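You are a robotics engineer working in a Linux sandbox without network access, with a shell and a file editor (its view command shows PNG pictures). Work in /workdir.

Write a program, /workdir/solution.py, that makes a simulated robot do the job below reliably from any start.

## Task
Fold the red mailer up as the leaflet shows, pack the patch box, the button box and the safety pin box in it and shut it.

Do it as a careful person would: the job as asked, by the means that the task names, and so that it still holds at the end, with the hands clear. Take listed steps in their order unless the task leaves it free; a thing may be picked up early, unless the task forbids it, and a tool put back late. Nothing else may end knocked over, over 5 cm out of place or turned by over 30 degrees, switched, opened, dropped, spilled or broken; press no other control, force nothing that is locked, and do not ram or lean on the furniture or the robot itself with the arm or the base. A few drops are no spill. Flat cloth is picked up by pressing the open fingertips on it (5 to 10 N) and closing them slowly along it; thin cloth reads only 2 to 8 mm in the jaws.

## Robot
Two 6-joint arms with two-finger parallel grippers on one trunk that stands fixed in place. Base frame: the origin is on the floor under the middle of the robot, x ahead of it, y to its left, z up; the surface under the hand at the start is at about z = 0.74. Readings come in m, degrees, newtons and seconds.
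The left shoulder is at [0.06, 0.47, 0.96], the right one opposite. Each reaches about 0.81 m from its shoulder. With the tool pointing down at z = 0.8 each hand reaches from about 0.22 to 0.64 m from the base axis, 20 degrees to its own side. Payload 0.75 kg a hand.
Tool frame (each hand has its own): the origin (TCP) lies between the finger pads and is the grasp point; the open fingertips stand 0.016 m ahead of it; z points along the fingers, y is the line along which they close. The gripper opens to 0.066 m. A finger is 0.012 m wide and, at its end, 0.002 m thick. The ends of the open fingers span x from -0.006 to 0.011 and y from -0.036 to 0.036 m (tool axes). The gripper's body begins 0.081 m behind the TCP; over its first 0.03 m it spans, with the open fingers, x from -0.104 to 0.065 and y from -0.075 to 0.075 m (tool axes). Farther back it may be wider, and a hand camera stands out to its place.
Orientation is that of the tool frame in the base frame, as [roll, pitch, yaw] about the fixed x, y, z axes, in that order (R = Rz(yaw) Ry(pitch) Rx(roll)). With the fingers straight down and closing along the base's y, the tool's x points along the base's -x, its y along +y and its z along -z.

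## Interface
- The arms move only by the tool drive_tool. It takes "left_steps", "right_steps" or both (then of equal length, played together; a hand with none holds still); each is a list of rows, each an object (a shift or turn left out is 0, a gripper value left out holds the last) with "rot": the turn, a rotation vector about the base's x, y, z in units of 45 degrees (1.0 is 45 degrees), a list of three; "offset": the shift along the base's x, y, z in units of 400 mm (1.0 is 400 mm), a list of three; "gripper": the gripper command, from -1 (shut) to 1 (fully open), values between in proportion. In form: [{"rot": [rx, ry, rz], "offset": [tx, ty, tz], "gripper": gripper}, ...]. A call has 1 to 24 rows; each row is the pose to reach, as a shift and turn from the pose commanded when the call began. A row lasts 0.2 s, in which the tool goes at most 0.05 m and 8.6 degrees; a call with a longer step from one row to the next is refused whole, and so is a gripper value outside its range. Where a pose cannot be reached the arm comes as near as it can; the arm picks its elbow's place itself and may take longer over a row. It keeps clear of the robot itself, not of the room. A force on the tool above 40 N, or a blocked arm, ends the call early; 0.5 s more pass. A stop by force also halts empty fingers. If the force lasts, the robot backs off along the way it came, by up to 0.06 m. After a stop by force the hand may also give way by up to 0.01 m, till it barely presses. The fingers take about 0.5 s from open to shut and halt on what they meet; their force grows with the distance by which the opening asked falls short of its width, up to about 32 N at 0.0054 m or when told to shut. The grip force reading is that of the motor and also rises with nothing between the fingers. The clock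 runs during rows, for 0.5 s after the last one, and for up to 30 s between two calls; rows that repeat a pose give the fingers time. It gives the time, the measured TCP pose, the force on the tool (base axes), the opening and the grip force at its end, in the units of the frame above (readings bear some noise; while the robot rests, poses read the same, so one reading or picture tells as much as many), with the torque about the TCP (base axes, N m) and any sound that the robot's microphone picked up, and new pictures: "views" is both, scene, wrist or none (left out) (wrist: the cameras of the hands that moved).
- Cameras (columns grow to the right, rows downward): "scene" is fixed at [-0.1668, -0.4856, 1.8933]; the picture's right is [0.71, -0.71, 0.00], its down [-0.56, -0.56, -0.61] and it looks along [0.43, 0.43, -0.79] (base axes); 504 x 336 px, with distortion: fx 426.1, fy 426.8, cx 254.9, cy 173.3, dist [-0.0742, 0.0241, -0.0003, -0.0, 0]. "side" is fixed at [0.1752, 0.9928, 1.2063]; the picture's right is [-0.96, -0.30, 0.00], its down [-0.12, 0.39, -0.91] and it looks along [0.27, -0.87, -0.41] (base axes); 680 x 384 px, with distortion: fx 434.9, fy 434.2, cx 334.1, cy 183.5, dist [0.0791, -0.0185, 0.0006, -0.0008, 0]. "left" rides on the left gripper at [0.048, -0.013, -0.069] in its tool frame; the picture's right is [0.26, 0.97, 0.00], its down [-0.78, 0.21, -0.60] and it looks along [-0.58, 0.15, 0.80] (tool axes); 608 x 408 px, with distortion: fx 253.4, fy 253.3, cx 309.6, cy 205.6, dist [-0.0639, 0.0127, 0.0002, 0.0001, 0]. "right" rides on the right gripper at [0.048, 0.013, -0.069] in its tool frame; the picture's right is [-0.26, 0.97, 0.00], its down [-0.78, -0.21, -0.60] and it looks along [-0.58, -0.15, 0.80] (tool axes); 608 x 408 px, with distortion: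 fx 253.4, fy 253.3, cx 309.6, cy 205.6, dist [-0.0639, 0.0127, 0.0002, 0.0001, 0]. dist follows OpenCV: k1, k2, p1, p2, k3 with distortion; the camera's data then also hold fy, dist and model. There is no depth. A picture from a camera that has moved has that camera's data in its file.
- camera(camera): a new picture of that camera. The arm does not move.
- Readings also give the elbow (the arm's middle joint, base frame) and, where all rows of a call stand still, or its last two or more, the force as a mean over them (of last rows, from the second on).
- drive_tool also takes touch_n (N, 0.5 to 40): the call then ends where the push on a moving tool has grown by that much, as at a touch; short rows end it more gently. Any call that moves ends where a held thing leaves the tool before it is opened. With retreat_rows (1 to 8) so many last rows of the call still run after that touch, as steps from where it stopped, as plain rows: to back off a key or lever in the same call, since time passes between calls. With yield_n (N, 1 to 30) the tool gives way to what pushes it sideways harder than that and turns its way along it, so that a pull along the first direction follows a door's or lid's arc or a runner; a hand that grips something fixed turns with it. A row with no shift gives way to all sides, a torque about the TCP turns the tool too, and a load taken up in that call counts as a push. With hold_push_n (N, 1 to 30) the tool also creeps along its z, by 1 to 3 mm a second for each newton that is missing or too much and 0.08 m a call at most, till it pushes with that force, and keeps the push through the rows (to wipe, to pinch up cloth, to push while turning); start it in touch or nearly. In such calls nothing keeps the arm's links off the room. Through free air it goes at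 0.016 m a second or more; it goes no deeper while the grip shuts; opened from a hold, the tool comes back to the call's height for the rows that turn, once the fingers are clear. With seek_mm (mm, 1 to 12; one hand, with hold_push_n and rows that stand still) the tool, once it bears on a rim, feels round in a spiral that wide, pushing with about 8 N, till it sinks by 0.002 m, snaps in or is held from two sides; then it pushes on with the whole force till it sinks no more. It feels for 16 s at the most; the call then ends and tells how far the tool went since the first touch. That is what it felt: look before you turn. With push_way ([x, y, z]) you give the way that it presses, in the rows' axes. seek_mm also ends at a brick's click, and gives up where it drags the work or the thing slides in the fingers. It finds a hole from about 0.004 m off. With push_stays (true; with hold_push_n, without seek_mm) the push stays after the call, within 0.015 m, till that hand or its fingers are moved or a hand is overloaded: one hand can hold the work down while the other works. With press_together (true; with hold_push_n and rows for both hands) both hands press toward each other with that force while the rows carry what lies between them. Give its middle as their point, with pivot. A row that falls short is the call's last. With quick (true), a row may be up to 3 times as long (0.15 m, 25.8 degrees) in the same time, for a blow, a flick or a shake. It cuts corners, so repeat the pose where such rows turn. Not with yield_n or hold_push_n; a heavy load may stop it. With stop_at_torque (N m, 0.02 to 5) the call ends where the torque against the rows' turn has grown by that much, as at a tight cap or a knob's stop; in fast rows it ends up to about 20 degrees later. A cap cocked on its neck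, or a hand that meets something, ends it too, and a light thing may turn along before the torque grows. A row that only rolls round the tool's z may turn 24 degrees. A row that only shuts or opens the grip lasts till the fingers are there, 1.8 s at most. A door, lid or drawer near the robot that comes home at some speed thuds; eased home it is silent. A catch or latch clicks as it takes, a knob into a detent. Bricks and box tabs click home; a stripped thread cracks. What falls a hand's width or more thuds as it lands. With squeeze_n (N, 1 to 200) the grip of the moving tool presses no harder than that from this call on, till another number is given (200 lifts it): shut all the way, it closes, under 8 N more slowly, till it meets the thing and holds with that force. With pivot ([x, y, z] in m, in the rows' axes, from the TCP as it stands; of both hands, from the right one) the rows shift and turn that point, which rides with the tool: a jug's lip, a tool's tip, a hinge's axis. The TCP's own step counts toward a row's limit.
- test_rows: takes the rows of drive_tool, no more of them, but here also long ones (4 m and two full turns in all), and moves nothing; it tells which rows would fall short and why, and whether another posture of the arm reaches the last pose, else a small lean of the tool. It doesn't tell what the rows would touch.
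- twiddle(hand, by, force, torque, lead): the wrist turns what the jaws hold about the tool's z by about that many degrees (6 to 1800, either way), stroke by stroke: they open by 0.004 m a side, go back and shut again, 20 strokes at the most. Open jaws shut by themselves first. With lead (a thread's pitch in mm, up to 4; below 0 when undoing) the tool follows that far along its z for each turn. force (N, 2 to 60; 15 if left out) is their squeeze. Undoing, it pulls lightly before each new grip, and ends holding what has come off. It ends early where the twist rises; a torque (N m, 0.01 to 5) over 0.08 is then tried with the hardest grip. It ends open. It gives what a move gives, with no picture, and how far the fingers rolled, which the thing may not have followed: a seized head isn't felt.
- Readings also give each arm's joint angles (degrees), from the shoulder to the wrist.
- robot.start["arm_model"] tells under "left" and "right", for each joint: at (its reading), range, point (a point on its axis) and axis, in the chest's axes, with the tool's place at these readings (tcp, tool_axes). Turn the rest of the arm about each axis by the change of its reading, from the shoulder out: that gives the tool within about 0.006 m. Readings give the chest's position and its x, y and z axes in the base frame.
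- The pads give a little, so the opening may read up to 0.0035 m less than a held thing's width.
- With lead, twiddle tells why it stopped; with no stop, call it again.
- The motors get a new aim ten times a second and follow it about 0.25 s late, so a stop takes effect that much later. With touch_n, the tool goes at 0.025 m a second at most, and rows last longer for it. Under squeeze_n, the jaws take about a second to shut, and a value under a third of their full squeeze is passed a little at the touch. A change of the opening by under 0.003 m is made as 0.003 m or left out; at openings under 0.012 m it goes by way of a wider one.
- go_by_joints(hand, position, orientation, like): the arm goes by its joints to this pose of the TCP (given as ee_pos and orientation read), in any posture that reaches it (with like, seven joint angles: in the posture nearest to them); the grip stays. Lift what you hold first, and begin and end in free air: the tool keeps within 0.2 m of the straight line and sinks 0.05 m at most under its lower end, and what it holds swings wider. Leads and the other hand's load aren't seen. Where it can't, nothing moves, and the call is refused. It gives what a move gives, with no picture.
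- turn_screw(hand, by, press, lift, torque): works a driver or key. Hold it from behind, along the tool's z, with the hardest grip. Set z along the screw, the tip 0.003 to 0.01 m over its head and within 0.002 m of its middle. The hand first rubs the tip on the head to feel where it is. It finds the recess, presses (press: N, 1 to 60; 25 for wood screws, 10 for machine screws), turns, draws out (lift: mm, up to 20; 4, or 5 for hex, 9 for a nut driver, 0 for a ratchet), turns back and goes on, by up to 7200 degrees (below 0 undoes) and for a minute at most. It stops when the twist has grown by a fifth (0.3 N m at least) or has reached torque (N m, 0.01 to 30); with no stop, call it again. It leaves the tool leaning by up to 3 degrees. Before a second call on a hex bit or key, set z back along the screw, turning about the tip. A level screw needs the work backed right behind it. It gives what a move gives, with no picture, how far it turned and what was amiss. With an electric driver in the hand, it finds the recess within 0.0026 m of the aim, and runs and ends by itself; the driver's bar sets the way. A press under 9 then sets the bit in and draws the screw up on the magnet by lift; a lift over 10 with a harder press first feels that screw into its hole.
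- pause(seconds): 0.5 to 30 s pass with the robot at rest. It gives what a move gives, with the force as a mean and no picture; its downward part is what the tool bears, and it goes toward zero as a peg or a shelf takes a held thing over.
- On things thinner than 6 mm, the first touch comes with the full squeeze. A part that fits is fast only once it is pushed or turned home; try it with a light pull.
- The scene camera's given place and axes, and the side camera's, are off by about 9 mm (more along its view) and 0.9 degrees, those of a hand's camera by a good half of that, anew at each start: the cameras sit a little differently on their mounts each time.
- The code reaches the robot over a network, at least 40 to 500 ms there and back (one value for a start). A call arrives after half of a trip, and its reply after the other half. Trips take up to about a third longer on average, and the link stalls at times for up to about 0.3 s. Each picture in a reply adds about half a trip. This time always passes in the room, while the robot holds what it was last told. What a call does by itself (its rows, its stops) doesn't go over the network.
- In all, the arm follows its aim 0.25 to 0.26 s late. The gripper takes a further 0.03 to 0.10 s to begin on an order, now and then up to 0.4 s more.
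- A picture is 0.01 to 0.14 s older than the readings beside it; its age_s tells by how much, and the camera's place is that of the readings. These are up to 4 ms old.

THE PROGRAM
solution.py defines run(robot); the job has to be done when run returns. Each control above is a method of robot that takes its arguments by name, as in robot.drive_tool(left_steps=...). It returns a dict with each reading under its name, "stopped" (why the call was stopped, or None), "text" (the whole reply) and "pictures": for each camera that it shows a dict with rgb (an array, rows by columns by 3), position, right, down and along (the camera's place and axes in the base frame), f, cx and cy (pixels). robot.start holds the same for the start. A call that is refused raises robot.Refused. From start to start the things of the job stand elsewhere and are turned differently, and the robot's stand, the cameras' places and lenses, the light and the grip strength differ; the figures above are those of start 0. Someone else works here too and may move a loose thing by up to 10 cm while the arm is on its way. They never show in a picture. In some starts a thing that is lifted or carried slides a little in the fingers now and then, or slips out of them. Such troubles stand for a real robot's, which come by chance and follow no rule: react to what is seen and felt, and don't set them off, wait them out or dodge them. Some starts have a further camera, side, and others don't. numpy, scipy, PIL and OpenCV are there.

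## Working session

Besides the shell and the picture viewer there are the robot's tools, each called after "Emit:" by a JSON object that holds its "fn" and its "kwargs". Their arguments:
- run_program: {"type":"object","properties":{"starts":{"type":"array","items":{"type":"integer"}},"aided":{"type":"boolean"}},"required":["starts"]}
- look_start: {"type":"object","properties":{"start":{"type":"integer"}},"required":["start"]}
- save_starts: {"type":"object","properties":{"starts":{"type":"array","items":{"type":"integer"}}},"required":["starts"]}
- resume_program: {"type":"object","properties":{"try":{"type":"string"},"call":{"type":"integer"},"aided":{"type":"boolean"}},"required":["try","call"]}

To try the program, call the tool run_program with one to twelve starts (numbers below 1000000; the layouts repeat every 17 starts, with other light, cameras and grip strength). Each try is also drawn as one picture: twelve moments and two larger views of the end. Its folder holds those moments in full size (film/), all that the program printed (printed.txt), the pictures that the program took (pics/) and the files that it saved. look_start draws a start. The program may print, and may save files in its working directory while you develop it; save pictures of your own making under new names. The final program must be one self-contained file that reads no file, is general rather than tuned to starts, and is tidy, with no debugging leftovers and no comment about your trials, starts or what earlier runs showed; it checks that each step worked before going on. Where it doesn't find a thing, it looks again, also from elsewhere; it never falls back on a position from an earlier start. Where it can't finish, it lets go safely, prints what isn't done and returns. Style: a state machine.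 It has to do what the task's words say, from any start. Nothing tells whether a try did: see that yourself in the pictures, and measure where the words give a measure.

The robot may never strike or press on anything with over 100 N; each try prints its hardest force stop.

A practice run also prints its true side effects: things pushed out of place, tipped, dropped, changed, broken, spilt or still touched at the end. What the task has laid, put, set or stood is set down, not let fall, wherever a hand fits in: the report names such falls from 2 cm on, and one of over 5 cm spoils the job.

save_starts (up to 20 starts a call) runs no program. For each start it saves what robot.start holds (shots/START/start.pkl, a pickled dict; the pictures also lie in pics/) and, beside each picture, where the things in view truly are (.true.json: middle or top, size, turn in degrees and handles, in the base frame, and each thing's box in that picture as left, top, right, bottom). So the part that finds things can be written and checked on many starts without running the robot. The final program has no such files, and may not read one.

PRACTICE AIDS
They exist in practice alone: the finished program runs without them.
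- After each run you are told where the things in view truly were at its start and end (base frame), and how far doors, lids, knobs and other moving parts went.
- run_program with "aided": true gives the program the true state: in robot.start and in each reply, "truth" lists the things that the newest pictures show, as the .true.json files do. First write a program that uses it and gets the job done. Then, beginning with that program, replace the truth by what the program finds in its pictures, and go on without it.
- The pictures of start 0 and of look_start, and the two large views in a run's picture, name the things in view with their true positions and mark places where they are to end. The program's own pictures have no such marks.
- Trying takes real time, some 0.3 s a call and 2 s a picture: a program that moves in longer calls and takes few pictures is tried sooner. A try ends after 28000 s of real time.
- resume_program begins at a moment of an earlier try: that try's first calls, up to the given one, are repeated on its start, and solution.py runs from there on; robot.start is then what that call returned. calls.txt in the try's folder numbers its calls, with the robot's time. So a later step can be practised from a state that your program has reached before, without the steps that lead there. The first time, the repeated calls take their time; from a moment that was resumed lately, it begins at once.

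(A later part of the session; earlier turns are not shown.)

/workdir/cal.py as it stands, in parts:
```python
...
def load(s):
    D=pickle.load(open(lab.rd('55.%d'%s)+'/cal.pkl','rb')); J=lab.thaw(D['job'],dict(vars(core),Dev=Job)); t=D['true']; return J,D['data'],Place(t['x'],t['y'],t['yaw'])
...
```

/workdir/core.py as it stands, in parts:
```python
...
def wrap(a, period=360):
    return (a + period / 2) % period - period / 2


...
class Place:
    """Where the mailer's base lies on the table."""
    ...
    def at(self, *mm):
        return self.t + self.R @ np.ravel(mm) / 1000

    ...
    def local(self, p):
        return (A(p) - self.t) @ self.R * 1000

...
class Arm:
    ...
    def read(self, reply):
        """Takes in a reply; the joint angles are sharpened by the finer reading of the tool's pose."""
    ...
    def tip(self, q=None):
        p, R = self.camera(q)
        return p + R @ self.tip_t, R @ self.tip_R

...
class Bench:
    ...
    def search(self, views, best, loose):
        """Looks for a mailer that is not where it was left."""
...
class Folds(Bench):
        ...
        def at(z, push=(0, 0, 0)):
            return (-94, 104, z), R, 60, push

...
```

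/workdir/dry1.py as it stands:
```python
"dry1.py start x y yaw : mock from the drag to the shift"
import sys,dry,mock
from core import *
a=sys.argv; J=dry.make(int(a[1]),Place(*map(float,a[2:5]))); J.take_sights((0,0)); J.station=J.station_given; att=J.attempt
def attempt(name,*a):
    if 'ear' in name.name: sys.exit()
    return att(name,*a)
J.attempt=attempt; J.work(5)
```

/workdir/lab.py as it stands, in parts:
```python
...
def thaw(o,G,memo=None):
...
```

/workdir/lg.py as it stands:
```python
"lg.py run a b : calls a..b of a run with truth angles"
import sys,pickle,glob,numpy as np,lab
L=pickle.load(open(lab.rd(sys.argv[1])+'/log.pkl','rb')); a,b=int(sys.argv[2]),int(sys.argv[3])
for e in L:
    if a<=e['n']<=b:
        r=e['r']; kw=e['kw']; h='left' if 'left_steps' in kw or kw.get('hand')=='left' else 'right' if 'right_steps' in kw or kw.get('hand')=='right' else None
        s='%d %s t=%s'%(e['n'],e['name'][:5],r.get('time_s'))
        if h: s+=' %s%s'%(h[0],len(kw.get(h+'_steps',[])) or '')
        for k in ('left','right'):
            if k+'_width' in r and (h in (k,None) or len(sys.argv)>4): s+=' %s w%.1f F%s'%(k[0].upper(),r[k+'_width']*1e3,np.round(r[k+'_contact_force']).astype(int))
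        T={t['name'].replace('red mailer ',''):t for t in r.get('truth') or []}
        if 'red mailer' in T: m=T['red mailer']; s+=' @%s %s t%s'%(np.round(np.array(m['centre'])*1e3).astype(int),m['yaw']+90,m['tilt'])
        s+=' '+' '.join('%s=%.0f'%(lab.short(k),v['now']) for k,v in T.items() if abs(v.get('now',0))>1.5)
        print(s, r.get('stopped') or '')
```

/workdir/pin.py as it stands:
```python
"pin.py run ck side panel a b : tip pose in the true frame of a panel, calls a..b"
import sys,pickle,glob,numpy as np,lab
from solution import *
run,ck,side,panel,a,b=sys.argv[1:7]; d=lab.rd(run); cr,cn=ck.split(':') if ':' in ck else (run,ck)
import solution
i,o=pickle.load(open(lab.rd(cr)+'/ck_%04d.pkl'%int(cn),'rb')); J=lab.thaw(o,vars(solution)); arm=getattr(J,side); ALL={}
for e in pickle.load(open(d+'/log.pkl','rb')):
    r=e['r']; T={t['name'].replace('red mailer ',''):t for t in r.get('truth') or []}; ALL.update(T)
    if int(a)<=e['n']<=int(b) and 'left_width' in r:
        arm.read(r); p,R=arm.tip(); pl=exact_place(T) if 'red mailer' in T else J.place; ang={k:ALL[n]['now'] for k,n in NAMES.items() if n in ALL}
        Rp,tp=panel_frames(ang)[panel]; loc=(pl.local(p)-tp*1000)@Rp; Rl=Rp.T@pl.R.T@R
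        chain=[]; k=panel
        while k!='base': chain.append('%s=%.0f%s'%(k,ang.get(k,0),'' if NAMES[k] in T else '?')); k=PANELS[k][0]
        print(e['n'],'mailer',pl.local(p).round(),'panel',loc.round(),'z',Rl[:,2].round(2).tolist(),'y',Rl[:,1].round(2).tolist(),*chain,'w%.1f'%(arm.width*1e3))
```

Emit:
{"fn": "run_program", "kwargs": {"starts": [0,2,3,7,13,16], "aided": true}}

```text
start 0: the program ran to its end; ended at 292 s after 191 calls; force stops 0; side effects: none; picture: runs/061_start0/film.png
truly, at the start (base frame, m): red mailer middle [0.361, 0.286, 0.741], turned -74.0 degrees; patch box middle [0.398, -0.048, 0.748], turned -84.0 degrees; red mailer inside top [0.365, 0.287, 0.743], turned -74.0 degrees; button box middle [0.298, -0.054, 0.748], turned -105.0 degrees; safety pin box middle [0.476, -0.035, 0.748], turned -108.0 degrees; red mailer front wall middle [0.27, 0.26, 0.741], turned to 0.0 degrees (shut 90.0, open 0.0); red mailer right front ear middle [0.304, 0.143, 0.741], turned to -0.0 degrees (shut 90.0, open 0.0); red mailer right outer wall middle [0.398, 0.156, 0.741], turned to -0.0 degrees (shut 90.0, open 0.0); red mailer back wall middle [0.453, 0.312, 0.741], turned to -0.0 degrees (shut 90.0, open 0.0); red mailer right inner wall middle [0.42, 0.08, 0.741], turned to 0.0 degrees (shut 90.0, open 0.0); red mailer right wall top middle [0.409, 0.118, 0.741], turned to 0.0 degrees (shut 90.0, open 0.0); red mailer left front ear middle [0.237, 0.377, 0.741], turned to -0.0 degrees (shut 90.0, open 0.0); red mailer right back ear middle [0.485, 0.195, 0.741], turned to 0.0 degrees (shut 90.0, open 0.0); red mailer left outer wall middle [0.324, 0.416, 0.741], turned to -0.0 degrees (shut 90.0, open 0.0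); red mailer left back ear middle [0.418, 0.428, 0.741], turned to 0.0 degrees (shut 90.0, open 0.0); red mailer left wall top middle [0.313, 0.454, 0.741], turned to 0.0 degrees (shut 90.0, open 0.0)
truly, at the end (base frame, m): red mailer middle [0.361, 0.286, 0.741], turned -74.0 degrees; patch box middle [0.537, -0.203, 0.748], turned 0.0 degrees; red mailer inside top [0.365, 0.287, 0.743], turned -74.0 degrees; button box middle [0.509, -0.275, 0.748], turned 0.0 degrees; safety pin box middle [0.499, -0.337, 0.748], turned 0.0 degrees; red mailer left outer wall middle [0.324, 0.416, 0.741], turned to -0.0 degrees (shut 90.0, open 0.0); red mailer left wall top middle [0.313, 0.454, 0.741], turned to 0.0 degrees (shut 90.0, open 0.0); red mailer left front ear middle [0.237, 0.377, 0.741], turned to -0.0 degrees (shut 90.0, open 0.0); red mailer left inner wall middle [0.302, 0.492, 0.741], turned to 0.0 degrees (shut 90.0, open 0.0); red mailer left back ear middle [0.418, 0.428, 0.741], turned to 0.0 degrees (shut 90.0, open 0.0); red mailer front wall middle [0.27, 0.26, 0.741], turned to 0.0 degrees (shut 90.0, open 0.0); red mailer back wall middle [0.453, 0.312, 0.741], turned to -0.0 degrees (shut 90.0, open 0.0); red mailer left lid wing middle [0.512, 0.448, 0.741], turned to 0.0 degrees (shut 90.0, open 0.0); red mailer lid middle [0.543, 0.338, 0.741], turned to -0.0 degrees (shut 90.0, open 0.0); red mailer right front ear middle [0.304, 0.143, 0.741], turned to -0.0 degrees (shut 90.0, open 0.0); red mailer right outer wall middle [0.398, 0.156, 0.741], turned to -0.0 degrees (shut 90.0, open 0.0)
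truly, parts that move: red mailer front wall turns from 90 (shut) to 0 (open) degrees: 0 at the start, 0 to 0 on the way, 0 at the end; red mailer right front ear turns from 90 (shut) to 0 (open) degrees: -0 at the start, -0 to -0 on the way, -0 at the end; red mailer right outer wall turns from 90 (shut) to 0 (open) degrees: -0 at the start, -0 to -0 on the way, -0 at the end; red mailer back wall turns from 90 (shut) to 0 (open) degrees: -0 at the start, -0 to -0 on the way, -0 at the end; red mailer right inner wall turns from 90 (shut) to 0 (open) degrees: 0 at the start, 0 to 0 on the way, 0 at the end; red mailer right wall top turns from 90 (shut) to 0 (open) degrees: 0 at the start, 0 to 0 on the way, 0 at the end; red mailer left front ear turns from 90 (shut) to 0 (open) degrees: -0 at the start, -0 to -0 on the way, -0 at the end; red mailer right back ear turns from 90 (shut) to 0 (open) degrees: 0 at the start, 0 to 0 on the way, 0 at the end

start 2: the program ran to its end; ended at 979 s after 557 calls; force stops 4, the hardest at 59 N; side effects: none; picture: runs/061_start2/film.png
truly, at the start (base frame, m): red mailer middle [0.365, 0.25, 0.741], turned -100.0 degrees; patch box middle [0.378, -0.131, 0.748], turned -88.0 degrees; red mailer inside top [0.369, 0.249, 0.743], turned -100.0 degrees; button box middle [0.292, -0.106, 0.748], turned -94.0 degrees; safety pin box middle [0.457, -0.097, 0.748], turned -84.0 degrees; red mailer right inner wall middle [0.326, 0.04, 0.741], turned to 0.0 degrees (shut 90.0, open 0.0); red mailer right wall top middle [0.333, 0.078, 0.741], turned to 0.0 degrees (shut 90.0, open 0.0); red mailer right outer wall middle [0.341, 0.117, 0.741], turned to -0.0 degrees (shut 90.0, open 0.0);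 red mailer right back ear middle [0.436, 0.114, 0.741], turned to 0.0 degrees (shut 90.0, open 0.0); red mailer right front ear middle [0.25, 0.148, 0.741], turned to -0.0 degrees (shut 90.0, open 0.0); red mailer right lid wing middle [0.53, 0.104, 0.741], turned to 0.0 degrees (shut 90.0, open 0.0); red mailer front wall middle [0.271, 0.267, 0.741], turned to 0.0 degrees (shut 90.0, open 0.0); red mailer back wall middle [0.459, 0.233, 0.741], turned to -0.0 degrees (shut 90.0, open 0.0); red mailer left front ear middle [0.294, 0.386, 0.741], turned to -0.0 degrees (shut 90.0, open 0.0); red mailer left outer wall middle [0.389, 0.383, 0.741], turned to -0.0 degrees (shut 90.0, open 0.0); red mailer lid middle [0.551, 0.216, 0.741], turned to -0.0 degrees (shut 90.0, open 0.0)
truly, at the end (base frame, m): red mailer middle [0.374, 0.019, 0.741], turned -90.0 degrees; patch box middle [0.495, -0.352, 0.748], turned 1.0 degrees; red mailer inside top [0.378, 0.019, 0.743], turned -90.0 degrees; button box middle [0.503, -0.278, 0.748], turned 0.0 degrees; safety pin box middle [0.536, -0.21, 0.748], turned -1.0 degrees; red mailer left inner wall middle [0.374, 0.233, 0.743], turned to 0.2 degrees (shut 90.0, open 0.0); red mailer left lid wing middle [0.463, 0.134, 0.868], turned to -0.5 degrees (shut 90.0, open 0.0); red mailer right inner wall middle [0.375, -0.195, 0.742], turned to 0.1 degrees (shut 90.0, open 0.0); red mailer left wall top middle [0.374, 0.194, 0.742], turned to 0.6 degrees (shut 90.0, open 0.0); red mailer right wall top middle [0.375, -0.156, 0.742], turned to 0.0 degrees (shut 90.0, open 0.0); red mailer left front ear middle [0.339, 0.114, 0.778], turned to 90.0 degrees (shut 90.0, open 0.0); red mailer left outer wall middle [0.374, 0.154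, 0.742], turned to 0.3 degrees (shut 90.0, open 0.0); tea towel middle [0.402, 0.651, 0.76], its own corners [[0.445, 0.638, 0.741], [0.481, 0.758, 0.742], [0.404, 0.738, 0.742], [0.287, 0.594, 0.741]], 24% lying open; red mailer right lid wing middle [0.463, -0.095, 0.868], turned to -0.5 degrees (shut 90.0, open 0.0); red mailer left back ear middle [0.413, 0.114, 0.781], turned to 89.8 degrees (shut 90.0, open 0.0); red mailer right outer wall middle [0.374, -0.116, 0.742], turned to 0.0 degrees (shut 90.0, open 0.0)
truly, parts that move: red mailer right inner wall turns from 90 (shut) to 0 (open) degrees: 0 at the start, 0 to 3.5 on the way, 0.1 at the end; red mailer right wall top turns from 90 (shut) to 0 (open) degrees: 0 at the start, -0.5 to 2.9 on the way, 0 at the end; red mailer right outer wall turns from 90 (shut) to 0 (open) degrees: -0 at the start, -1.3 to 0.8 on the way, 0 at the end; red mailer right back ear turns from 90 (shut) to 0 (open) degrees: 0 at the start, -21.9 to 162.9 on the way, 95.9 at the end; red mailer right front ear turns from 90 (shut) to 0 (open) degrees: -0 at the start, -29.4 to 155.4 on the way, 91.5 at the end; red mailer right lid wing turns from 90 (shut) to 0 (open) degrees: 0 at the start, -0.5 to 1.4 on the way, -0.5 at the end; red mailer front wall turns from 90 (shut) to 0 (open) degrees: 0 at the start, 0 to 148.8 on the way, 86.3 at the end; red mailer back wall turns from 90 (shut) to 0 (open) degrees: -0 at the start, -0 to 84.6 on the way, 80.3 at the end

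start 3: the program ran to its end; ended at 1305 s after 749 calls; force stops 0; side effects: none; picture: runs/061_start3/film.png
truly, at the start (base frame, m): red mailer middle [0.415, 0.36, 0.741], turned -83.0 degrees; patch box middle [0.443, -0.029, 0.748], turned -79.0 degrees; red mailer inside top [0.419, 0.36, 0.743], turned -83.0 degrees; button box middle [0.324, -0.013, 0.748], turned -103.0 degrees; safety pin box middle [0.529, -0.011, 0.748], turned -102.0 degrees; red mailer right inner wall middle [0.441, 0.147, 0.741], turned to 0.0 degrees (shut 90.0, open 0.0); red mailer right front ear middle [0.336, 0.228, 0.741], turned to -0.0 degrees (shut 90.0, open 0.0); red mailer right wall top middle [0.436, 0.186, 0.741], turned to 0.0 degrees (shut 90.0, open 0.0); red mailer right outer wall middle [0.431, 0.226, 0.741], turned to -0.0 degrees (shut 90.0, open 0.0); red mailer front wall middle [0.321, 0.348, 0.741], turned to 0.0 degrees (shut 90.0, open 0.0); red mailer right back ear middle [0.523, 0.25, 0.741], turned to 0.0 degrees (shut 90.0, open 0.0); red mailer left front ear middle [0.307, 0.469, 0.741], turned to -0.0 degrees (shut 90.0, open 0.0); red mailer back wall middle [0.51, 0.371, 0.741], turned to -0.0 degrees (shut 90.0, open 0.0); red mailer left outer wall middle [0.399, 0.494, 0.741], turned to -0.0 degrees (shut 90.0, open 0.0)
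truly, at the end (base frame, m): red mailer middle [0.366, 0.025, 0.741], turned -99.0 degrees; patch box middle [0.379, 0.072, 0.751], turned -10.0 degrees; red mailer inside top [0.37, 0.024, 0.743], turned -99.0 degrees; button box middle [0.365, -0.038, 0.751], turned -7.0 degrees; safety pin box middle [0.371, 0.015, 0.751], turned 172.0 degrees; red mailer left lid wing middle [0.443, 0.128, 0.872], turned to -2.3 degrees (shut 90.0, open 0.0); red mailer left wall top middle [0.382, 0.119, 0.814], turned to 94.1 degrees (shut 90.0, open 0.0); red mailer left front ear middle [0.349, 0.124, 0.777], turned to 89.5 degrees (shut 90.0, open 0.0); red mailer right lid wing middle [0.382, -0.068, 0.872], turned to 86.0 degrees (shut 90.0, open 0.0); red mailer left outer wall middle [0.382, 0.122, 0.778], turned to 89.6 degrees (shut 90.0, open 0.0); red mailer left inner wall middle [0.381, 0.115, 0.778], turned to 85.3 degrees (shut 90.0, open 0.0); red mailer left back ear middle [0.413, 0.113, 0.776], turned to 89.5 degrees (shut 90.0, open 0.0); red mailer right wall top middle [0.351, -0.069, 0.815], turned to 89.5 degrees (shut 90.0, open 0.0); red mailer tuck flap middle [0.395, 0.02, 0.946], turned to 58.7 degrees (shut 90.0, open 0.0); red mailer right outer wall middle [0.35, -0.072, 0.778], turned to 89.6 degrees (shut 90.0, open 0.0); red mailer right back ear middle [0.383, -0.074, 0.776], turned to 89.5 degrees (shut 90.0, open 0.0)
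truly, parts that move: red mailer right inner wall turns from 90 (shut) to 0 (open) degrees: 0 at the start, 0 to 110 on the way, 89.9 at the end; red mailer right front ear turns from 90 (shut) to 0 (open) degrees: -0 at the start, -38.6 to 150.5 on the way, 89.5 at the end; red mailer right wall top turns from 90 (shut) to 0 (open) degrees: 0 at the start, -0.3 to 98.9 on the way, 89.5 at the end; red mailer right outer wall turns from 90 (shut) to 0 (open) degrees: -0 at the start, -2.6 to 90.3 on the way, 89.6 at the end; red mailer front wall turns from 90 (shut) to 0 (open) degrees: 0 at the start, 0 to 151 on the way, 89.5 at the end; red mailer right back ear turns from 90 (shut) to 0 (open) degrees: 0 at the start, -22.2 to 151.5 on the way, 89.5 at the end; red mailer left front ear turns from 90 (shut) to 0 (open) degrees: -0 at the start, -38.6 to 151.8 on the way, 89.5 at the end; red mailer back wall turns from 90 (shut) to 0 (open) degrees: -0 at the start, -0 to 90.9 on the way, 90.4 at the end

start 7: the program ran to its end; ended at 1586 s after 811 calls; force stops 3, the hardest at 48 N; side effects: none; picture: runs/061_start7/film.png
truly, at the start (base frame, m): red mailer middle [0.415, 0.293, 0.741], turned -85.0 degrees; patch box middle [0.455, -0.036, 0.748], turned -94.0 degrees; red mailer inside top [0.419, 0.293, 0.743], turned -85.0 degrees; button box middle [0.345, -0.072, 0.748], turned -85.0 degrees; safety pin box middle [0.531, -0.058, 0.748], turned -77.0 degrees; red mailer right inner wall middle [0.435, 0.079, 0.741], turned to 0.0 degrees (shut 90.0, open 0.0); red mailer right wall top middle [0.431, 0.118, 0.741], turned to 0.0 degrees (shut 90.0, open 0.0); red mailer right front ear middle [0.332, 0.163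, 0.741], turned to -0.0 degrees (shut 90.0, open 0.0); red mailer right outer wall middle [0.427, 0.158, 0.741], turned to -0.0 degrees (shut 90.0, open 0.0); red mailer front wall middle [0.32, 0.284, 0.741], turned to 0.0 degrees (shut 90.0, open 0.0); red mailer back wall middle [0.51, 0.301, 0.741], turned to -0.0 degrees (shut 90.0, open 0.0); red mailer left front ear middle [0.31, 0.405, 0.741], turned to -0.0 degrees (shut 90.0, open 0.0); red mailer left outer wall middle [0.403, 0.427, 0.741], turned to -0.0 degrees (shut 90.0, open 0.0); red mailer right back ear middle [0.52, 0.18, 0.741], turned to 0.0 degrees (shut 90.0, open 0.0); red mailer left back ear middle [0.498, 0.422, 0.741], turned to 0.0 degrees (shut 90.0, open 0.0); red mailer left wall top middle [0.399, 0.467, 0.741], turned to 0.0 degrees (shut 90.0, open 0.0)
truly, at the end (base frame, m): red mailer middle [0.257, 0.043, 0.741], turned -80.0 degrees; patch box middle [0.254, 0.106, 0.751], turned 10.0 degrees; red mailer inside top [0.261, 0.043, 0.743], turned -80.0 degrees; button box middle [0.272, 0.016, 0.751], turned 11.0 degrees; safety pin box middle [0.256, 0.059, 0.751], turned -170.0 degrees; red mailer left lid wing middle [0.271, 0.133, 0.871], turned to 90.0 degrees (shut 90.0, open 0.0); red mailer left wall top middle [0.242, 0.137, 0.814], turned to 92.8 degrees (shut 90.0, open 0.0); red mailer left back ear middle [0.273, 0.142, 0.776], turned to 89.5 degrees (shut 90.0, open 0.0); red mailer left outer wall middle [0.241, 0.14, 0.778], turned to 89.6 degrees (shut 90.0, open 0.0); red mailer left inner wall middle [0.242, 0.133, 0.778], turned to 86.7 degrees (shut 90.0, open 0.0); red mailer tuck flap middle [0.278, 0.046, 0.937], turned to 73.7 degrees (shut 90.0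, open 0.0); red mailer right wall top middle [0.281, -0.098, 0.803], turned to 43.5 degrees (shut 90.0, open 0.0); red mailer left front ear middle [0.21, 0.131, 0.777], turned to 89.5 degrees (shut 90.0, open 0.0); red mailer lid middle [0.312, 0.052, 0.872], turned to 1.2 degrees (shut 90.0, open 0.0); red mailer right lid wing middle [0.301, -0.043, 0.871], turned to 80.3 degrees (shut 90.0, open 0.0); red mailer right inner wall middle [0.275, -0.063, 0.812], turned to 73.8 degrees (shut 90.0, open 0.0)
truly, parts that move: red mailer right inner wall turns from 90 (shut) to 0 (open) degrees: 0 at the start, 0 to 112.8 on the way, 73.8 at the end; red mailer right wall top turns from 90 (shut) to 0 (open) degrees: 0 at the start, -0.3 to 98.9 on the way, 43.5 at the end; red mailer right front ear turns from 90 (shut) to 0 (open) degrees: -0 at the start, -30.4 to 150.3 on the way, 88.6 at the end; red mailer right outer wall turns from 90 (shut) to 0 (open) degrees: -0 at the start, -1.8 to 90.3 on the way, 52.1 at the end; red mailer front wall turns from 90 (shut) to 0 (open) degrees: 0 at the start, 0 to 149.1 on the way, 90.2 at the end; red mailer back wall turns from 90 (shut) to 0 (open) degrees: -0 at the start, -0 to 91.1 on the way, 91 at the end; red mailer left front ear turns from 90 (shut) to 0 (open) degrees: -0 at the start, -30.4 to 152.2 on the way, 89.5 at the end; red mailer left outer wall turns from 90 (shut) to 0 (open) degrees: -0 at the start, -0.3 to 90.3 on the way, 89.6 at the end

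start 13: the program ran to its end; ended at 621 s after 422 calls; force stops 0; side effects: none; picture: runs/061_start13/film.png
truly, at the start (base frame, m): red mailer middle [0.425, 0.293, 0.741], turned -77.0 degrees; patch box middle [0.415, -0.044, 0.748], turned -91.0 degrees; red mailer inside top [0.429, 0.294, 0.743], turned -77.0 degrees; button box middle [0.345, -0.085, 0.748], turned -82.0 degrees; safety pin box middle [0.497, -0.052, 0.748], turned -58.0 degrees; red mailer right inner wall middle [0.474, 0.084, 0.741], turned to 0.0 degrees (shut 90.0, open 0.0); red mailer right front ear middle [0.362, 0.153, 0.741], turned to -0.0 degrees (shut 90.0, open 0.0); red mailer right wall top middle [0.465, 0.123, 0.741], turned to 0.0 degrees (shut 90.0, open 0.0); red mailer right outer wall middle [0.456, 0.161, 0.741], turned to -0.0 degrees (shut 90.0, open 0.0); red mailer front wall middle [0.333, 0.271, 0.741], turned to 0.0 degrees (shut 90.0, open 0.0); red mailer left front ear middle [0.306, 0.389, 0.741], turned to -0.0 degrees (shut 90.0, open 0.0); red mailer right back ear middle [0.545, 0.196, 0.741], turned to 0.0 degrees (shut 90.0, open 0.0); red mailer left outer wall middle [0.394, 0.424, 0.741], turned to -0.0 degrees (shut 90.0, open 0.0); red mailer back wall middle [0.518, 0.315, 0.741], turned to -0.0 degrees (shut 90.0, open 0.0); red mailer left wall top middle [0.385, 0.463, 0.741], turned to 0.0 degrees (shut 90.0, open 0.0); red mailer left back ear middle [0.489, 0.433, 0.741], turned to 0.0 degrees (shut 90.0, open 0.0)
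truly, at the end (base frame, m): red mailer middle [0.445, 0.187, 0.742], turned -51.0 degrees; patch box middle [0.536, -0.208, 0.748], turned 0.0 degrees; red mailer inside top [0.448, 0.189, 0.743], turned -51.0 degrees; button box middle [0.505, -0.278, 0.748], turned 0.0 degrees; safety pin box middle [0.584, -0.28, 0.748], turned 0.0 degrees; red mailer left inner wall middle [0.312, 0.354, 0.742], turned to -0.0 degrees (shut 90.0, open 0.0); red mailer left wall top middle [0.336, 0.324, 0.742], turned to -0.0 degrees (shut 90.0, open 0.0); red mailer left outer wall middle [0.361, 0.292, 0.742], turned to 0.0 degrees (shut 90.0, open 0.0); red mailer left back ear middle [0.443, 0.341, 0.742], turned to 0.0 degrees (shut 90.0, open 0.0); red mailer left front ear middle [0.296, 0.223, 0.742], turned to -0.0 degrees (shut 90.0, open 0.0); red mailer left lid wing middle [0.522, 0.394, 0.742], turned to 0.0 degrees (shut 90.0, open 0.0); red mailer back wall middle [0.52, 0.247, 0.742], turned to -0.0 degrees (shut 90.0, open 0.0); red mailer front wall middle [0.371, 0.127, 0.742], turned to -0.0 degrees (shut 90.0, open 0.0); red mailer lid middle [0.593, 0.305, 0.742], turned to 0.0 degrees (shut 90.0, open 0.0); tea towel middle [0.452, 0.701, 0.76], its own corners [[0.495, 0.688, 0.741], [0.531, 0.808, 0.742], [0.454, 0.788, 0.742], [0.337, 0.644, 0.741]], 24% lying open
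truly, parts that move: red mailer right inner wall turns from 90 (shut) to 0 (open) degrees: 0 at the start, 0 to 0 on the way, -0 at the end; red mailer right front ear turns from 90 (shut) to 0 (open) degrees: -0 at the start, -0 to -0 on the way, 0 at the end; red mailer right wall top turns from 90 (shut) to 0 (open) degrees: 0 at the start, 0 to 0 on the way, 0 at the end; red mailer right outer wall turns from 90 (shut) to 0 (open) degrees: -0 at the start, -0 to -0 on the way, -0 at the end; red mailer front wall turns from 90 (shut) to 0 (open) degrees: 0 at the start, 0 to 0 on the way, -0 at the end; red mailer left front ear turns from 90 (shut) to 0 (open) degrees: -0 at the start, -0 to -0 on the way, -0 at the end; red mailer right back ear turns from 90 (shut) to 0 (open) degrees: 0 at the start, 0 to 0 on the way, 0 at the end; red mailer left outer wall turns from 90 (shut) to 0 (open) degrees: -0 at the start, -0 to -0 on the way, 0 at the end

start 16: the program ran to its end; ended at 1429 s after 859 calls; force stops 0; side effects: none; picture: runs/061_start16/film.png
truly, at the start (base frame, m): red mailer middle [0.41, 0.291, 0.741], turned -96.0 degrees; patch box middle [0.433, -0.049, 0.748], turned -113.0 degrees; red mailer inside top [0.414, 0.29, 0.743], turned -96.0 degrees; button box middle [0.328, -0.077, 0.748], turned -107.0 degrees; safety pin box middle [0.535, -0.024, 0.748], turned -91.0 degrees; red mailer right inner wall middle [0.389, 0.078, 0.741], turned to 0.0 degrees (shut 90.0, open 0.0); red mailer front wall middle [0.315, 0.3, 0.741], turned to 0.0 degrees (shut 90.0, open 0.0); red mailer right wall top middle [0.393, 0.117, 0.741], turned to 0.0 degrees (shut 90.0, open 0.0); red mailer left front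 ear middle [0.328, 0.421, 0.741], turned to -0.0 degrees (shut 90.0, open 0.0); red mailer left outer wall middle [0.424, 0.425, 0.741], turned to -0.0 degrees (shut 90.0, open 0.0); red mailer right front ear middle [0.304, 0.179, 0.741], turned to -0.0 degrees (shut 90.0, open 0.0); red mailer right outer wall middle [0.397, 0.156, 0.741], turned to -0.0 degrees (shut 90.0, open 0.0); red mailer left wall top middle [0.427, 0.465, 0.741], turned to 0.0 degrees (shut 90.0, open 0.0); red mailer back wall middle [0.505, 0.281, 0.741], turned to -0.0 degrees (shut 90.0, open 0.0); red mailer left back ear middle [0.516, 0.402, 0.741], turned to 0.0 degrees (shut 90.0, open 0.0); red mailer left inner wall middle [0.431, 0.504, 0.741], turned to 0.0 degrees (shut 90.0, open 0.0)
truly, at the end (base frame, m): red mailer middle [0.399, 0.012, 0.741], turned -92.0 degrees; patch box middle [0.407, 0.067, 0.751], turned -4.0 degrees; red mailer inside top [0.403, 0.012, 0.743], turned -92.0 degrees; button box middle [0.399, -0.041, 0.751], turned -1.0 degrees; safety pin box middle [0.4, 0.009, 0.751], turned 178.0 degrees; red mailer left lid wing middle [0.398, 0.1, 0.824], turned to 88.6 degrees (shut 90.0, open 0.0); red mailer left wall top middle [0.403, 0.107, 0.814], turned to 92.4 degrees (shut 90.0, open 0.0); red mailer left front ear middle [0.371, 0.109, 0.776], turned to 89.5 degrees (shut 90.0, open 0.0); red mailer right wall top middle [0.395, -0.083, 0.814], turned to 94.7 degrees (shut 90.0, open 0.0); red mailer right lid wing middle [0.391, -0.075, 0.824], turned to 88.6 degrees (shut 90.0, open 0.0); red mailer left outer wall middle [0.403, 0.111, 0.778], turned to 89.6 degrees (shut 90.0, open 0.0); red mailer left inner wall middle [0.403, 0.104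, 0.778], turned to 87.1 degrees (shut 90.0, open 0.0); red mailer left back ear middle [0.435, 0.106, 0.776], turned to 89.5 degrees (shut 90.0, open 0.0); red mailer right front ear middle [0.363, -0.082, 0.776], turned to 89.5 degrees (shut 90.0, open 0.0); red mailer right outer wall middle [0.395, -0.086, 0.778], turned to 89.7 degrees (shut 90.0, open 0.0); red mailer right inner wall middle [0.396, -0.079, 0.778], turned to 84.7 degrees (shut 90.0, open 0.0)
truly, parts that move: red mailer right inner wall turns from 90 (shut) to 0 (open) degrees: 0 at the start, 0 to 109.3 on the way, 84.7 at the end; red mailer front wall turns from 90 (shut) to 0 (open) degrees: 0 at the start, 0 to 148.7 on the way, 90.8 at the end; red mailer right wall top turns from 90 (shut) to 0 (open) degrees: 0 at the start, -0.1 to 98.5 on the way, 94.7 at the end; red mailer left front ear turns from 90 (shut) to 0 (open) degrees: -0 at the start, -29 to 151.4 on the way, 89.5 at the end; red mailer left outer wall turns from 90 (shut) to 0 (open) degrees: -0 at the start, -0.4 to 90 on the way, 89.6 at the end; red mailer right front ear turns from 90 (shut) to 0 (open) degrees: -0 at the start, -29 to 149.8 on the way, 89.5 at the end; red mailer right outer wall turns from 90 (shut) to 0 (open) degrees: -0 at the start, -1.3 to 90.4 on the way, 89.7 at the end; red mailer left wall top turns from 90 (shut) to 0 (open) degrees: 0 at the start, 0 to 98.4 on the way, 92.4 at the end
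```

```bash
cd /workdir; for s in 0 13; do echo "== $s"; sed -n '/#5 /,$p' runs/061_start$s/out.txt | cut -c1-170 | head -60; done
```

```text
== 0
[129] t=212 #5 slide the blank
   [134] survey (0.361 0.286 16) err 1.9 0.4 -0.2 h483/640 v0.8 
   [139] left hand out of reach, approached as far as the arm can: row 2 (row 2: the arm would meet the robot's body; short by 0.004 m and 0.0 degrees)
Stopped while trying to slide the blank: the left hand fell short
   FAILED slide the blank 
   [146] survey (0.361 0.286 16) err 1.5 0.3 -0.1 h575/698 v0.9 
[146] t=234 #5 slide the blank
   [151] survey (0.361 0.286 16) err 1.8 0.5 -0.2 h488/642 v0.8 
   [154] left hand out of reach, approached as far as the arm can: row 2 (row 2: the arm would meet the robot's body; short by 0.005 m and 0.0 degrees)
Stopped while trying to slide the blank: the left hand fell short
   FAILED slide the blank 
   [161] survey (0.361 0.286 16) err 1.5 0.3 -0.1 h573/698 v0.9 
[161] t=252 #5 slide the blank
   [166] survey (0.361 0.286 16) err 1.8 0.4 -0.2 h492/642 v0.8 
   [171] left hand out of reach, approached as far as the arm can: row 2 (row 2: the arm would meet the robot's body; short by 0.003 m and 0.0 degrees)
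Stopped while trying to slide the blank: the left hand fell short
   FAILED slide the blank 
   [178] survey (0.361 0.286 16) err 1.6 0.4 -0.2 h573/698 v0.9 
[178] t=273 #5 slide the blank
   [183] survey (0.361 0.286 16) err 1.8 0.4 -0.2 h485/641 v0.8 
   [187] left hand out of reach, approached as far as the arm can: row 3 (row 3: the arm would meet the robot's body; short by 0.01 m and 1.0 degrees)
Stopped while trying to slide the blank: the left hand fell short
   FAILED slide the blank 
Gave up: could not slide the blank. Not done: slide the blank, measure the blank, lift the wing, fold the back wall, lift the front edge, fold the front wall, shift the t
real time 335 s
== 13
[146] t=216 #5 slide the blank
   [151] survey (0.425 0.293 13) err -2.6 5.6 0.5 h522/629 v0.7 
   [162] survey (0.445 0.194 35) err 0.2 5.4 0.5 h476/638 v0.9 
   [167] survey (0.445 0.194 35) err 0.2 5.7 0.5 h485/634 v0.8 
   [178] survey (0.446 0.187 37) err 0.6 5.3 0.5 h479/643 v0.9 
   [183] survey (0.446 0.187 37) err 0.4 5.4 0.5 h490/635 v0.8 
   [192] survey (0.447 0.187 38) err 1.0 5.4 0.3 h477/643 v0.9 
   [197] survey (0.447 0.187 38) err 0.8 5.6 0.3 h490/633 v0.8 
   [211] survey (0.446 0.190 38) err 0.8 5.3 0.6 h479/642 v0.9 
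   FAILED slide the blank 
   [216] survey (0.446 0.190 38) err 0.8 5.3 0.6 h569/696 v0.9 
[216] t=320 #5 slide the blank
   [221] survey (0.446 0.190 38) err 0.6 5.5 0.5 h487/632 v0.8 
   [230] survey (0.446 0.186 38) err 0.9 5.5 0.5 h477/641 v0.9 
   [235] survey (0.446 0.186 38) err 0.8 5.9 0.4 h486/632 v0.8 
   [245] survey (0.446 0.187 38) err 1.0 5.5 0.4 h480/644 v0.9 
   [250] survey (0.446 0.187 38) err 0.9 5.8 0.3 h485/631 v0.8 
   [262] survey (0.445 0.190 38) err 0.9 5.4 0.3 h477/641 v0.9 
   [267] survey (0.445 0.190 38) err 0.7 5.7 0.2 h480/631 v0.8 
   [276] survey (0.447 0.189 39) err 0.8 5.5 0.5 h478/644 v0.9 
   FAILED slide the blank 
   [281] survey (0.447 0.189 39) err 0.8 5.7 0.5 h566/696 v0.9 
[281] t=413 #5 slide the blank
   [286] survey (0.447 0.189 39) err 0.7 5.7 0.5 h487/633 v0.8 
   [299] survey (0.446 0.188 39) err 0.9 5.5 0.2 h483/643 v0.9 
   [304] survey (0.446 0.188 39) err 0.7 5.7 0.2 h487/634 v0.8 
   [314] survey (0.446 0.189 39) err 1.1 5.5 0.3 h474/644 v0.9 
   [319] survey (0.446 0.189 39) err 0.9 5.4 0.3 h492/632 v0.8 
   [329] survey (0.444 0.190 39) err 0.9 5.5 0.5 h476/641 v0.9 
   [334] survey (0.444 0.190 39) err 0.6 5.6 0.5 h485/632 v0.8 
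   [343] survey (0.446 0.189 39) err 0.8 5.3 0.4 h478/643 v0.9 
   FAILED slide the blank 
   [348] survey (0.446 0.189 39) err 0.9 5.3 0.4 h568/696 v0.9 
[348] t=514 #5 slide the blank
   [353] survey (0.446 0.189 39) err 0.6 5.6 0.4 h485/632 v0.8 
   [365] survey (0.446 0.188 38) err 1.0 5.3 0.5 h479/643 v0.9 
   [370] survey (0.446 0.188 38) err 0.9 5.5 0.4 h488/633 v0.8 
   [382] survey (0.448 0.188 39) err 1.0 5.5 0.3 h482/645 v0.9 
   [387] survey (0.448 0.188 39) err 0.9 5.5 0.3 h490/632 v0.8 
   [394] unsettled [ 2.  -1.8  1.9]
   [402] survey (0.444 0.188 39) err 0.5 4.4 0.2 h250/640 v1.1 
   [407] survey (0.444 0.188 39) err 0.7 5.3 0.4 h485/631 v0.8 
   [420] survey (0.445 0.187 39) err 0.7 5.1 0.3 h333/642 v1.0 
   FAILED slide the blank 
Gave up: could not slide the blank. Not done: slide the blank, measure the blank, lift the wing, fold the back wall, lift the front edge, fold the front wall, shift the t
real time 753 s
```

```bash
cd /workdir && grep -E "sights" runs/061_start*/out.txt | cut -c1-190; python3 lg.py 61.13 151 178 | cut -c1-100 | grep -v camer; python3 pin.py 61.13 146 left base 151 178 | cut -d' ' -f1-6 | tr '\n' ';'
```

```text
runs/061_start0/out.txt:   sights [2, 7, 6] fingers [7, 5] miss 0.40 (0.361 0.286 16) err 2.0 0.3 -0.1 [ 0.3  0.  -0.  -0.6 -0.8  0.3] [-0.9 -0.2  0.1  2.5 -0.3  1.4]
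runs/061_start13/out.txt:   sights [2, 8, 5] fingers [8, 5] miss 0.46 (0.425 0.293 13) err -2.6 5.7 0.5 [-0.3  0.  -0.1 -0.8  1.8  0.9] [ 0.2 -0.  -0.6  1.8 -0.9  3.2]
runs/061_start16/out.txt:   sights [2, 8, 5] fingers [8, 5] miss 0.35 (0.410 0.291 -6) err -2.6 -0.5 0.1 [ 0.4  0.1 -0.1 -1.4  0.9  1.3] [ 0.5 -0.1  0.5 -1.9  0.5 -2.7]
runs/061_start16/out.txt:   sights [4, 12, 13] fingers [12, 12] miss 0.43 (0.442 0.173 27) err -2.5 0.9 -0.1 [ 0.4  0.1 -0.1 -1.4  0.9  1.3] [ 0.5  0.1  0.3 -1.9  0.7 -2.7]
runs/061_start2/out.txt:   sights [2, 8, 6] fingers [8, 4] miss 1.13 (0.365 0.250 -10) err 5.7 2.1 -0.1 [ 0.3 -0.2  0.4 -1.5 -2.3 -0.1] [ 0.2 -0.3  0.3 -0.3 -1.6 -3.4]
runs/061_start2/out.txt:   sights [4, 12, 14] fingers [12, 5] miss 1.10 (0.431 0.158 26) err 6.1 -1.8 -0.1 [ 0.4 -0.2  0.4 -1.5 -2.3 -0. ] [ 0.2  0.2 -0.4 -0.3 -1.4 -3.5]
runs/061_start3/out.txt:   sights [2, 8, 5] fingers [8, 5] miss 0.38 (0.415 0.360 7) err -2.6 -0.4 -0.4 [ 0.5 -0.1  0.3 -0.7 -0.1  0.1] [-0.3 -0.1  0.4  0.3  1.2  1. ]
runs/061_start3/out.txt:   sights [4, 12, 13] fingers [12, 12] miss 0.41 (0.432 0.182 33) err -2.7 0.9 -0.4 [ 0.5 -0.1  0.2 -0.7 -0.1  0.1] [-0.3 -0.   0.3  0.4  1.4  1. ]
runs/061_start7/out.txt:   sights [2, 8, 5] fingers [8, 5] miss 0.46 (0.415 0.293 5) err 0.9 0.2 -0.0 [-0.1 -0.2  0.2 -0.  -0.6 -0.5] [-0.3  0.2  0.2  0.1  0.2 -2.1]
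runs/061_start7/out.txt:   sights [4, 12, 13] fingers [12, 13] miss 0.57 (0.442 0.171 31) err 0.4 -0.7 -0.1 [ 0.  -0.1  0.1 -0.  -0.6 -0.4] [-0.3  0.1  0.1  0.1  0.3 -2. ]
152 drive t=222.3 l6 L w61.0 F[1 0 2] @[425 293 741] 13.0 t0  
153 drive t=223.6 l3 L w61.0 F[-2  1  2] @[425 293 741] 13.0 t0  
154 drive t=224.8 l3 L w61.0 F[-1  0 -4] @[425 293 741] 13.0 t0  
155 drive t=226.9 l7 L w60.2 F[ 5 -1 17] @[425 293 742] 13.0 t0  
156 drive t=232.3 l24 L w61.3 F[-2  6 12] @[444 191 742] 35.0 t0  
157 drive t=233.8 l4 L w60.5 F[-1 -4 16] @[444 190 742] 35.0 t0  
158 drive t=235.2 l4 L w59.9 F[-2 -5 15] @[444 190 742] 35.0 t0  
159 drive t=240.5 l23 L w64.1 F[-4  3 -1] @[445 194 742] 35.0 t0  
160 pause t=241.6 L w64.1 F[-4  4  0] R w52.1 F[1 0 0] @[445 194 742] 35.0 t0  
163 go_by t=243.8 l L w64.1 F[ 3 -2  0] @[445 194 742] 35.0 t0  
164 drive t=245.0 l3 L w59.9 F[ 3 -3 -1] @[445 194 742] 35.0 t0  
165 pause t=246.2 L w59.9 F[ 3 -2  0] R w52.1 F[ 1  1 -1] @[445 194 742] 35.0 t0  
168 drive t=248.5 l6 L w59.9 F[0 0 2] @[445 194 742] 35.0 t0  
169 drive t=249.8 l3 L w59.9 F[-1  1  2] @[445 194 742] 35.0 t0  
170 drive t=251.0 l3 L w59.9 F[-2  3  1] @[445 194 742] 35.0 t0  
171 drive t=253.1 l7 L w59.9 F[ 2 -2 21] @[445 194 742] 35.0 t0  
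172 drive t=255.3 l8 L w59.6 F[-3  7 10] @[445 181 742] 37.0 t0  
173 drive t=256.8 l4 L w59.6 F[-2 -5 16] @[445 181 742] 37.0 t0  
174 drive t=258.2 l4 L w59.4 F[-1 -8 10] @[447 185 742] 38.0 t0  
175 drive t=263.5 l23 L w66.1 F[-3  3 -1] @[446 187 742] 37.0 t0  
176 pause t=264.6 L w66.1 F[-4  4  0] R w52.1 F[0 1 0] @[446 187 742] 37.0 t0  
152 mailer [-99. 109.  13.];153 mailer [-98. 109.  11.];154 mailer [-97. 109.  12.];155 mailer [-98. 109.  ;156 mailer [-106.   91.;157 mailer [-106.   91.;158 mailer [-105.   91.;159 mailer [-50. -19. 171.] panel;160 mailer [-50. -20. 171.] panel;163 mailer [-94. 108. 101.] panel;164 mailer [-94. 109. 100.] panel;165 mailer [-94. 109. 100.] panel;168 mailer [-95. 110.  13.];169 mailer [-94. 107.  12.];170 mailer [-95. 109.  11.];171 mailer [-96. 109.  ;172 mailer [-98. 102.  ;173 mailer [-98. 102.  ;174 mailer [-97. 103.  ;175 mailer [-48.  -9. 171.];176 mailer [-48.  -9. 171.];
```

View /workdir/runs/061_start13/film.png

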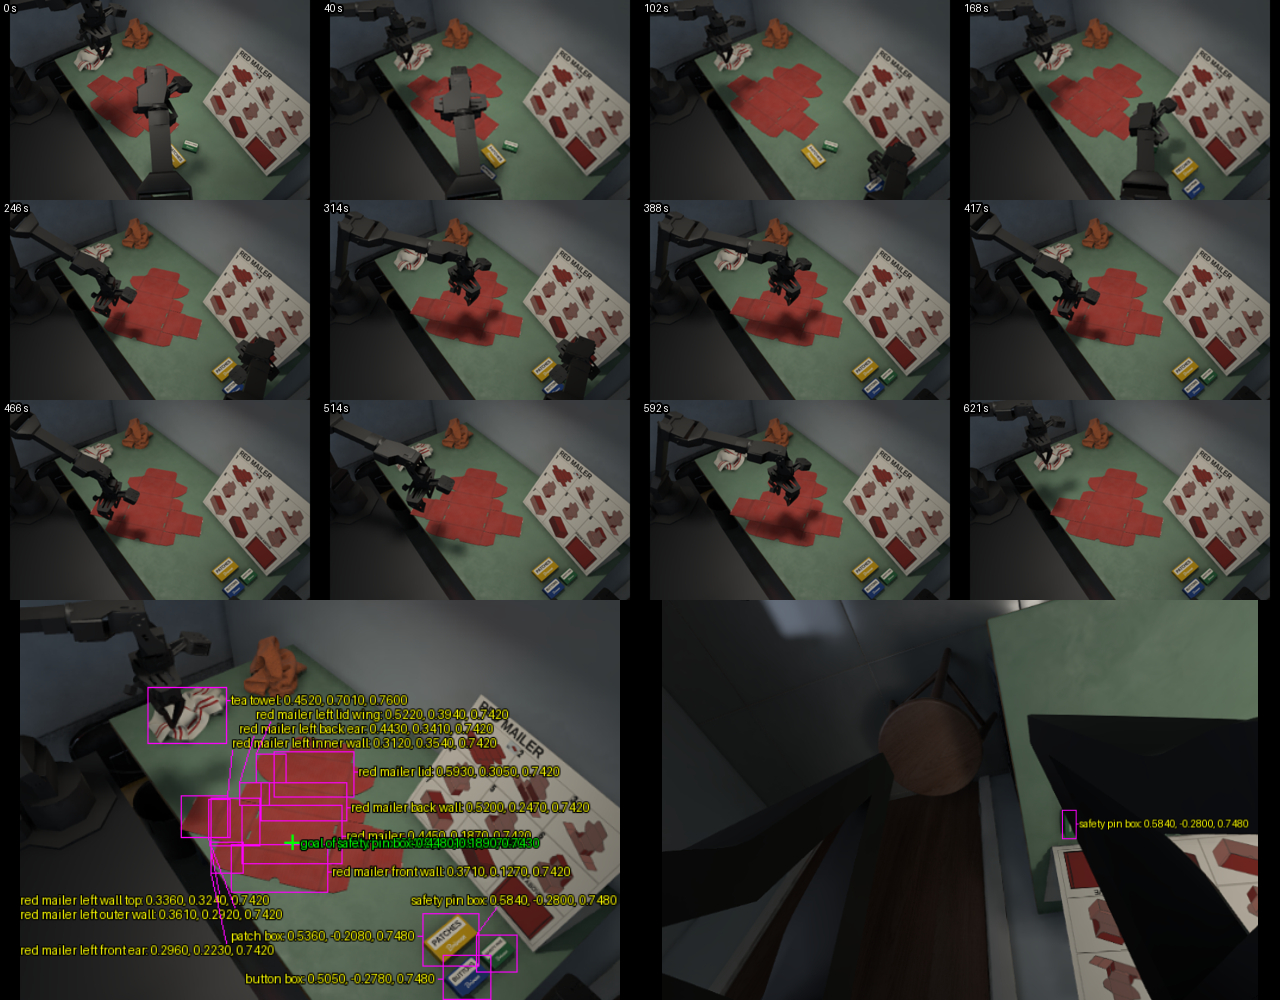

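```bash
cd /workdir && cat > dg.py <<'EOF'
"dg.py runs : all drags: hand shift/turn, blank shift/turn"
import sys,glob,pickle,re,numpy as np,lab,core
from core import *
rows=[]
for r in sys.argv[1:]:
  for d in sorted(glob.glob('runs/%03d_start*'%int(r))):
    t=open(d+'/out.txt').read(); a=re.search(r'\[(\d+)\] t=\d+ #5',t); b=re.search(r'\[(\d+)\] t=\d+ #6',t)
    if not a: continue
    a=int(a.group(1)); b=int(b.group(1)) if b else 9999
    i,o=pickle.load(open(d+'/ck_%04d.pkl'%a,'rb')); J=lab.thaw(o,dict(vars(core),Dev=core.Job)); S=[]
    for e in pickle.load(open(d+'/log.pkl','rb')):
        q=e['r']; m=[t for t in q.get('truth') or [] if t['name']=='red mailer']
        if a<=e['n']<=b and 'left_width' in q and m:
            J.left.read(q); p,R=J.left.tip(); S.append((e['n'],p,math.degrees(math.atan2(R[1,1],R[0,1])),Place(*m[0]['centre'][:2],m[0]['yaw']+90)))
    i=0;k=0
    while i<len(S):
        if S[i][1][2]<.748:
            j=i
            while j+1<len(S) and S[j+1][1][2]<.748: j+=1
            if j>i and j+1<len(S) and k<3:
                k+=1; p0,p1,p2=S[i][3],S[j][3],S[j+1][3]; P=p0.local(S[i][1]); h=(S[j][1]-S[i][1])@p0.R*1e3; g=(p1.at(P)-p0.at(P))@p0.R*1e3; back=(p2.at(P)-p1.at(P))@p0.R*1e3
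                print(d[5:],S[i][0],'hand',h[:2].round(),'%.0f'%wrap(S[j][2]-S[i][2]),'blank',g[:2].round(),p1.yaw-p0.yaw,'release',back[:2].round(),p2.yaw-p1.yaw,'-> %.3f %.3f %.0f'%(p2.x,p2.y,p2.yaw))
            i=j
        i+=1
EOF
python3 dg.py 61
for v in "0.446 0.188 39" "0.45 0.16 36" "0.42 0.19 38" "0.42 0.15 24" "0.455 0.18 26" "0.43 0.2 30"; do (python3 dry1.py 13 $v 2>&1 | sed -n '/lift the wing/,$p' | tr -s ' ' | tr '\n' ' ' | sed 's/~ //g; s/drive //g; s/ the / /g' | cut -c1-520 | sed "s/^/[$v] /"; echo) > v/d_${v// /_}.txt & done; wait; cat v/d_0*.txt; rm v/d_0*
```

```text
061_start13 155 hand [ -39. -167.] 14 blank [ -38. -149.] 22.0 release [2. 4.] 0.0 -> 0.445 0.194 35
061_start13 171 hand [-11. -20.] -6 blank [ -9. -14.] 3.0 release [2. 4.] -1.0 -> 0.446 0.187 37
061_start13 185 hand [ -3. -11.] -9 blank [-3. -6.] 2.0 release [2. 4.] -1.0 -> 0.447 0.187 38
061_start16 158 hand [   2. -199.] 34 blank [   3. -188.] 33.0 release [1. 4.] 0.0 -> 0.442 0.173 27
061_start2 165 hand [  37. -163.] 38 blank [  21. -128.] 22.0 release [-1.  2.] 0.0 -> 0.403 0.156 12
061_start2 182 hand [  6. -35.] 18 blank [  5. -35.] 8.0 release [0. 1.] 0.0 -> 0.426 0.140 20
061_start2 197 hand [-0.  7.] 10 blank [1. 5.] 2.0 release [-0. -1.] 0.0 -> 0.428 0.148 22
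061_start3 136 hand [ -43. -237.] 26 blank [ -39. -221.] 32.0 release [1. 2.] 0.0 -> 0.436 0.209 39
061_start3 155 hand [-14. -15.] -6 blank [-12. -15.] -1.0 release [3. 2.] 0.0 -> 0.437 0.190 38
061_start3 170 hand [1. 7.] -5 blank [-0.  5.] -5.0 release [ 1. -1.] 0.0 -> 0.432 0.182 33
061_start7 156 hand [ -24. -181.] 23 blank [ -22. -160.] 25.0 release [0. 4.] 0.0 -> 0.437 0.187 30
061_start7 175 hand [-11. -25.] -1 blank [-10. -21.] 3.0 release [1. 3.] 0.0 -> 0.441 0.174 33
061_start7 190 hand [ 6. -1.] -4 blank [ 5. -0.] -2.0 release [-2.  0.] 0.0 -> 0.442 0.171 31
[0.42 0.15 24] lift wing  R.q6=11  R.q6=10 fold back wall  jump L.q6=1  L.d405-stand=9  L.q7=161  jump L.q6=0 L.q7=161 lift front edge  L.motor:lid=6 L.motor:tuck=0 L.arm:tuck=3 fold front wall  L.f--stand=8 L.rail-stand=0 L.cam-stand=12  L.f--stand=8 L.rail-stand=0 L.motor-stand=7 L.cam-stand=12  L.rail-stand=6 shift tray  R.q6=10 

[0.42 0.19 38] lift wing fold back wall  jump L.q6=2  L.f--stand=10 L.rail-stand=0 L.motor-stand=1 L.d405-stand=0 Stopped while trying to fold back wall: left hand cannot reach [0.2 0.2 0.9]  L.rail-stand=8 look at mailer  jump L.f-:lid=0 L.f-:lw=0 L.rail-stand=10 L.rail:tuck=0 L.rail:lw=0 L.d405:tuck=0 L.q6=1 lift wing fold back wall Stopped while trying to fold back wall: left hand cannot reach [0.2 0.2 0.9] look at mailer lift wing fold back wall Stopped while trying to fold back wall: left hand cannot reach [0.2 0.2 0.9] look

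[0.43 0.2 30] lift wing fold back wall  jump L.q6=0  L.d405-stand=8  L.q7=162  jump L.q6=1 L.q7=162 lift front edge  L.motor:lid=6 L.motor:tuck=0 L.arm:tuck=2 fold front wall  L.rail-stand=5 shift tray 

[0.446 0.188 39] lift wing  R.f--leaflet=6 R.q2=68 Stopped while trying to lift wing: right hand cannot reach [0.6 0. 0.8]  R.q2=68 look at mailer lift wing  R.f--leaflet=6 R.q2=68 Stopped while trying to lift wing: right hand cannot reach [0.6 0. 0.8]  R.q2=68 look at mailer lift wing  R.f--leaflet=6 R.q2=68 Stopped while trying to lift wing: right hand cannot reach [0.6 0. 0.8]  R.q2=68 look at mailer lift wing  R.f--leaflet=6 R.q2=68 Stopped while trying to lift wing: right hand cannot reach [0.6 0. 0.8]  R.q2=68 Gave up: could 

[0.455 0.18 26] lift wing fold back wall  jump L.q6=1  jump L.q6=1 lift front edge  L.motor:lid=6 L.motor:tuck=0 L.arm:tuck=3 fold front wall shift tray 

[0.45 0.16 36] lift wing  R.f--leaflet=12  R.f--leaflet=8 fold back wall  jump L.q6=1  L.d405-stand=11  L.q7=170  jump L.q6=0 L.q7=170 lift front edge  L.motor:lid=6 L.motor:tuck=0 L.arm:tuck=1 fold front wall shift tray  R.f--leaflet=8 
```

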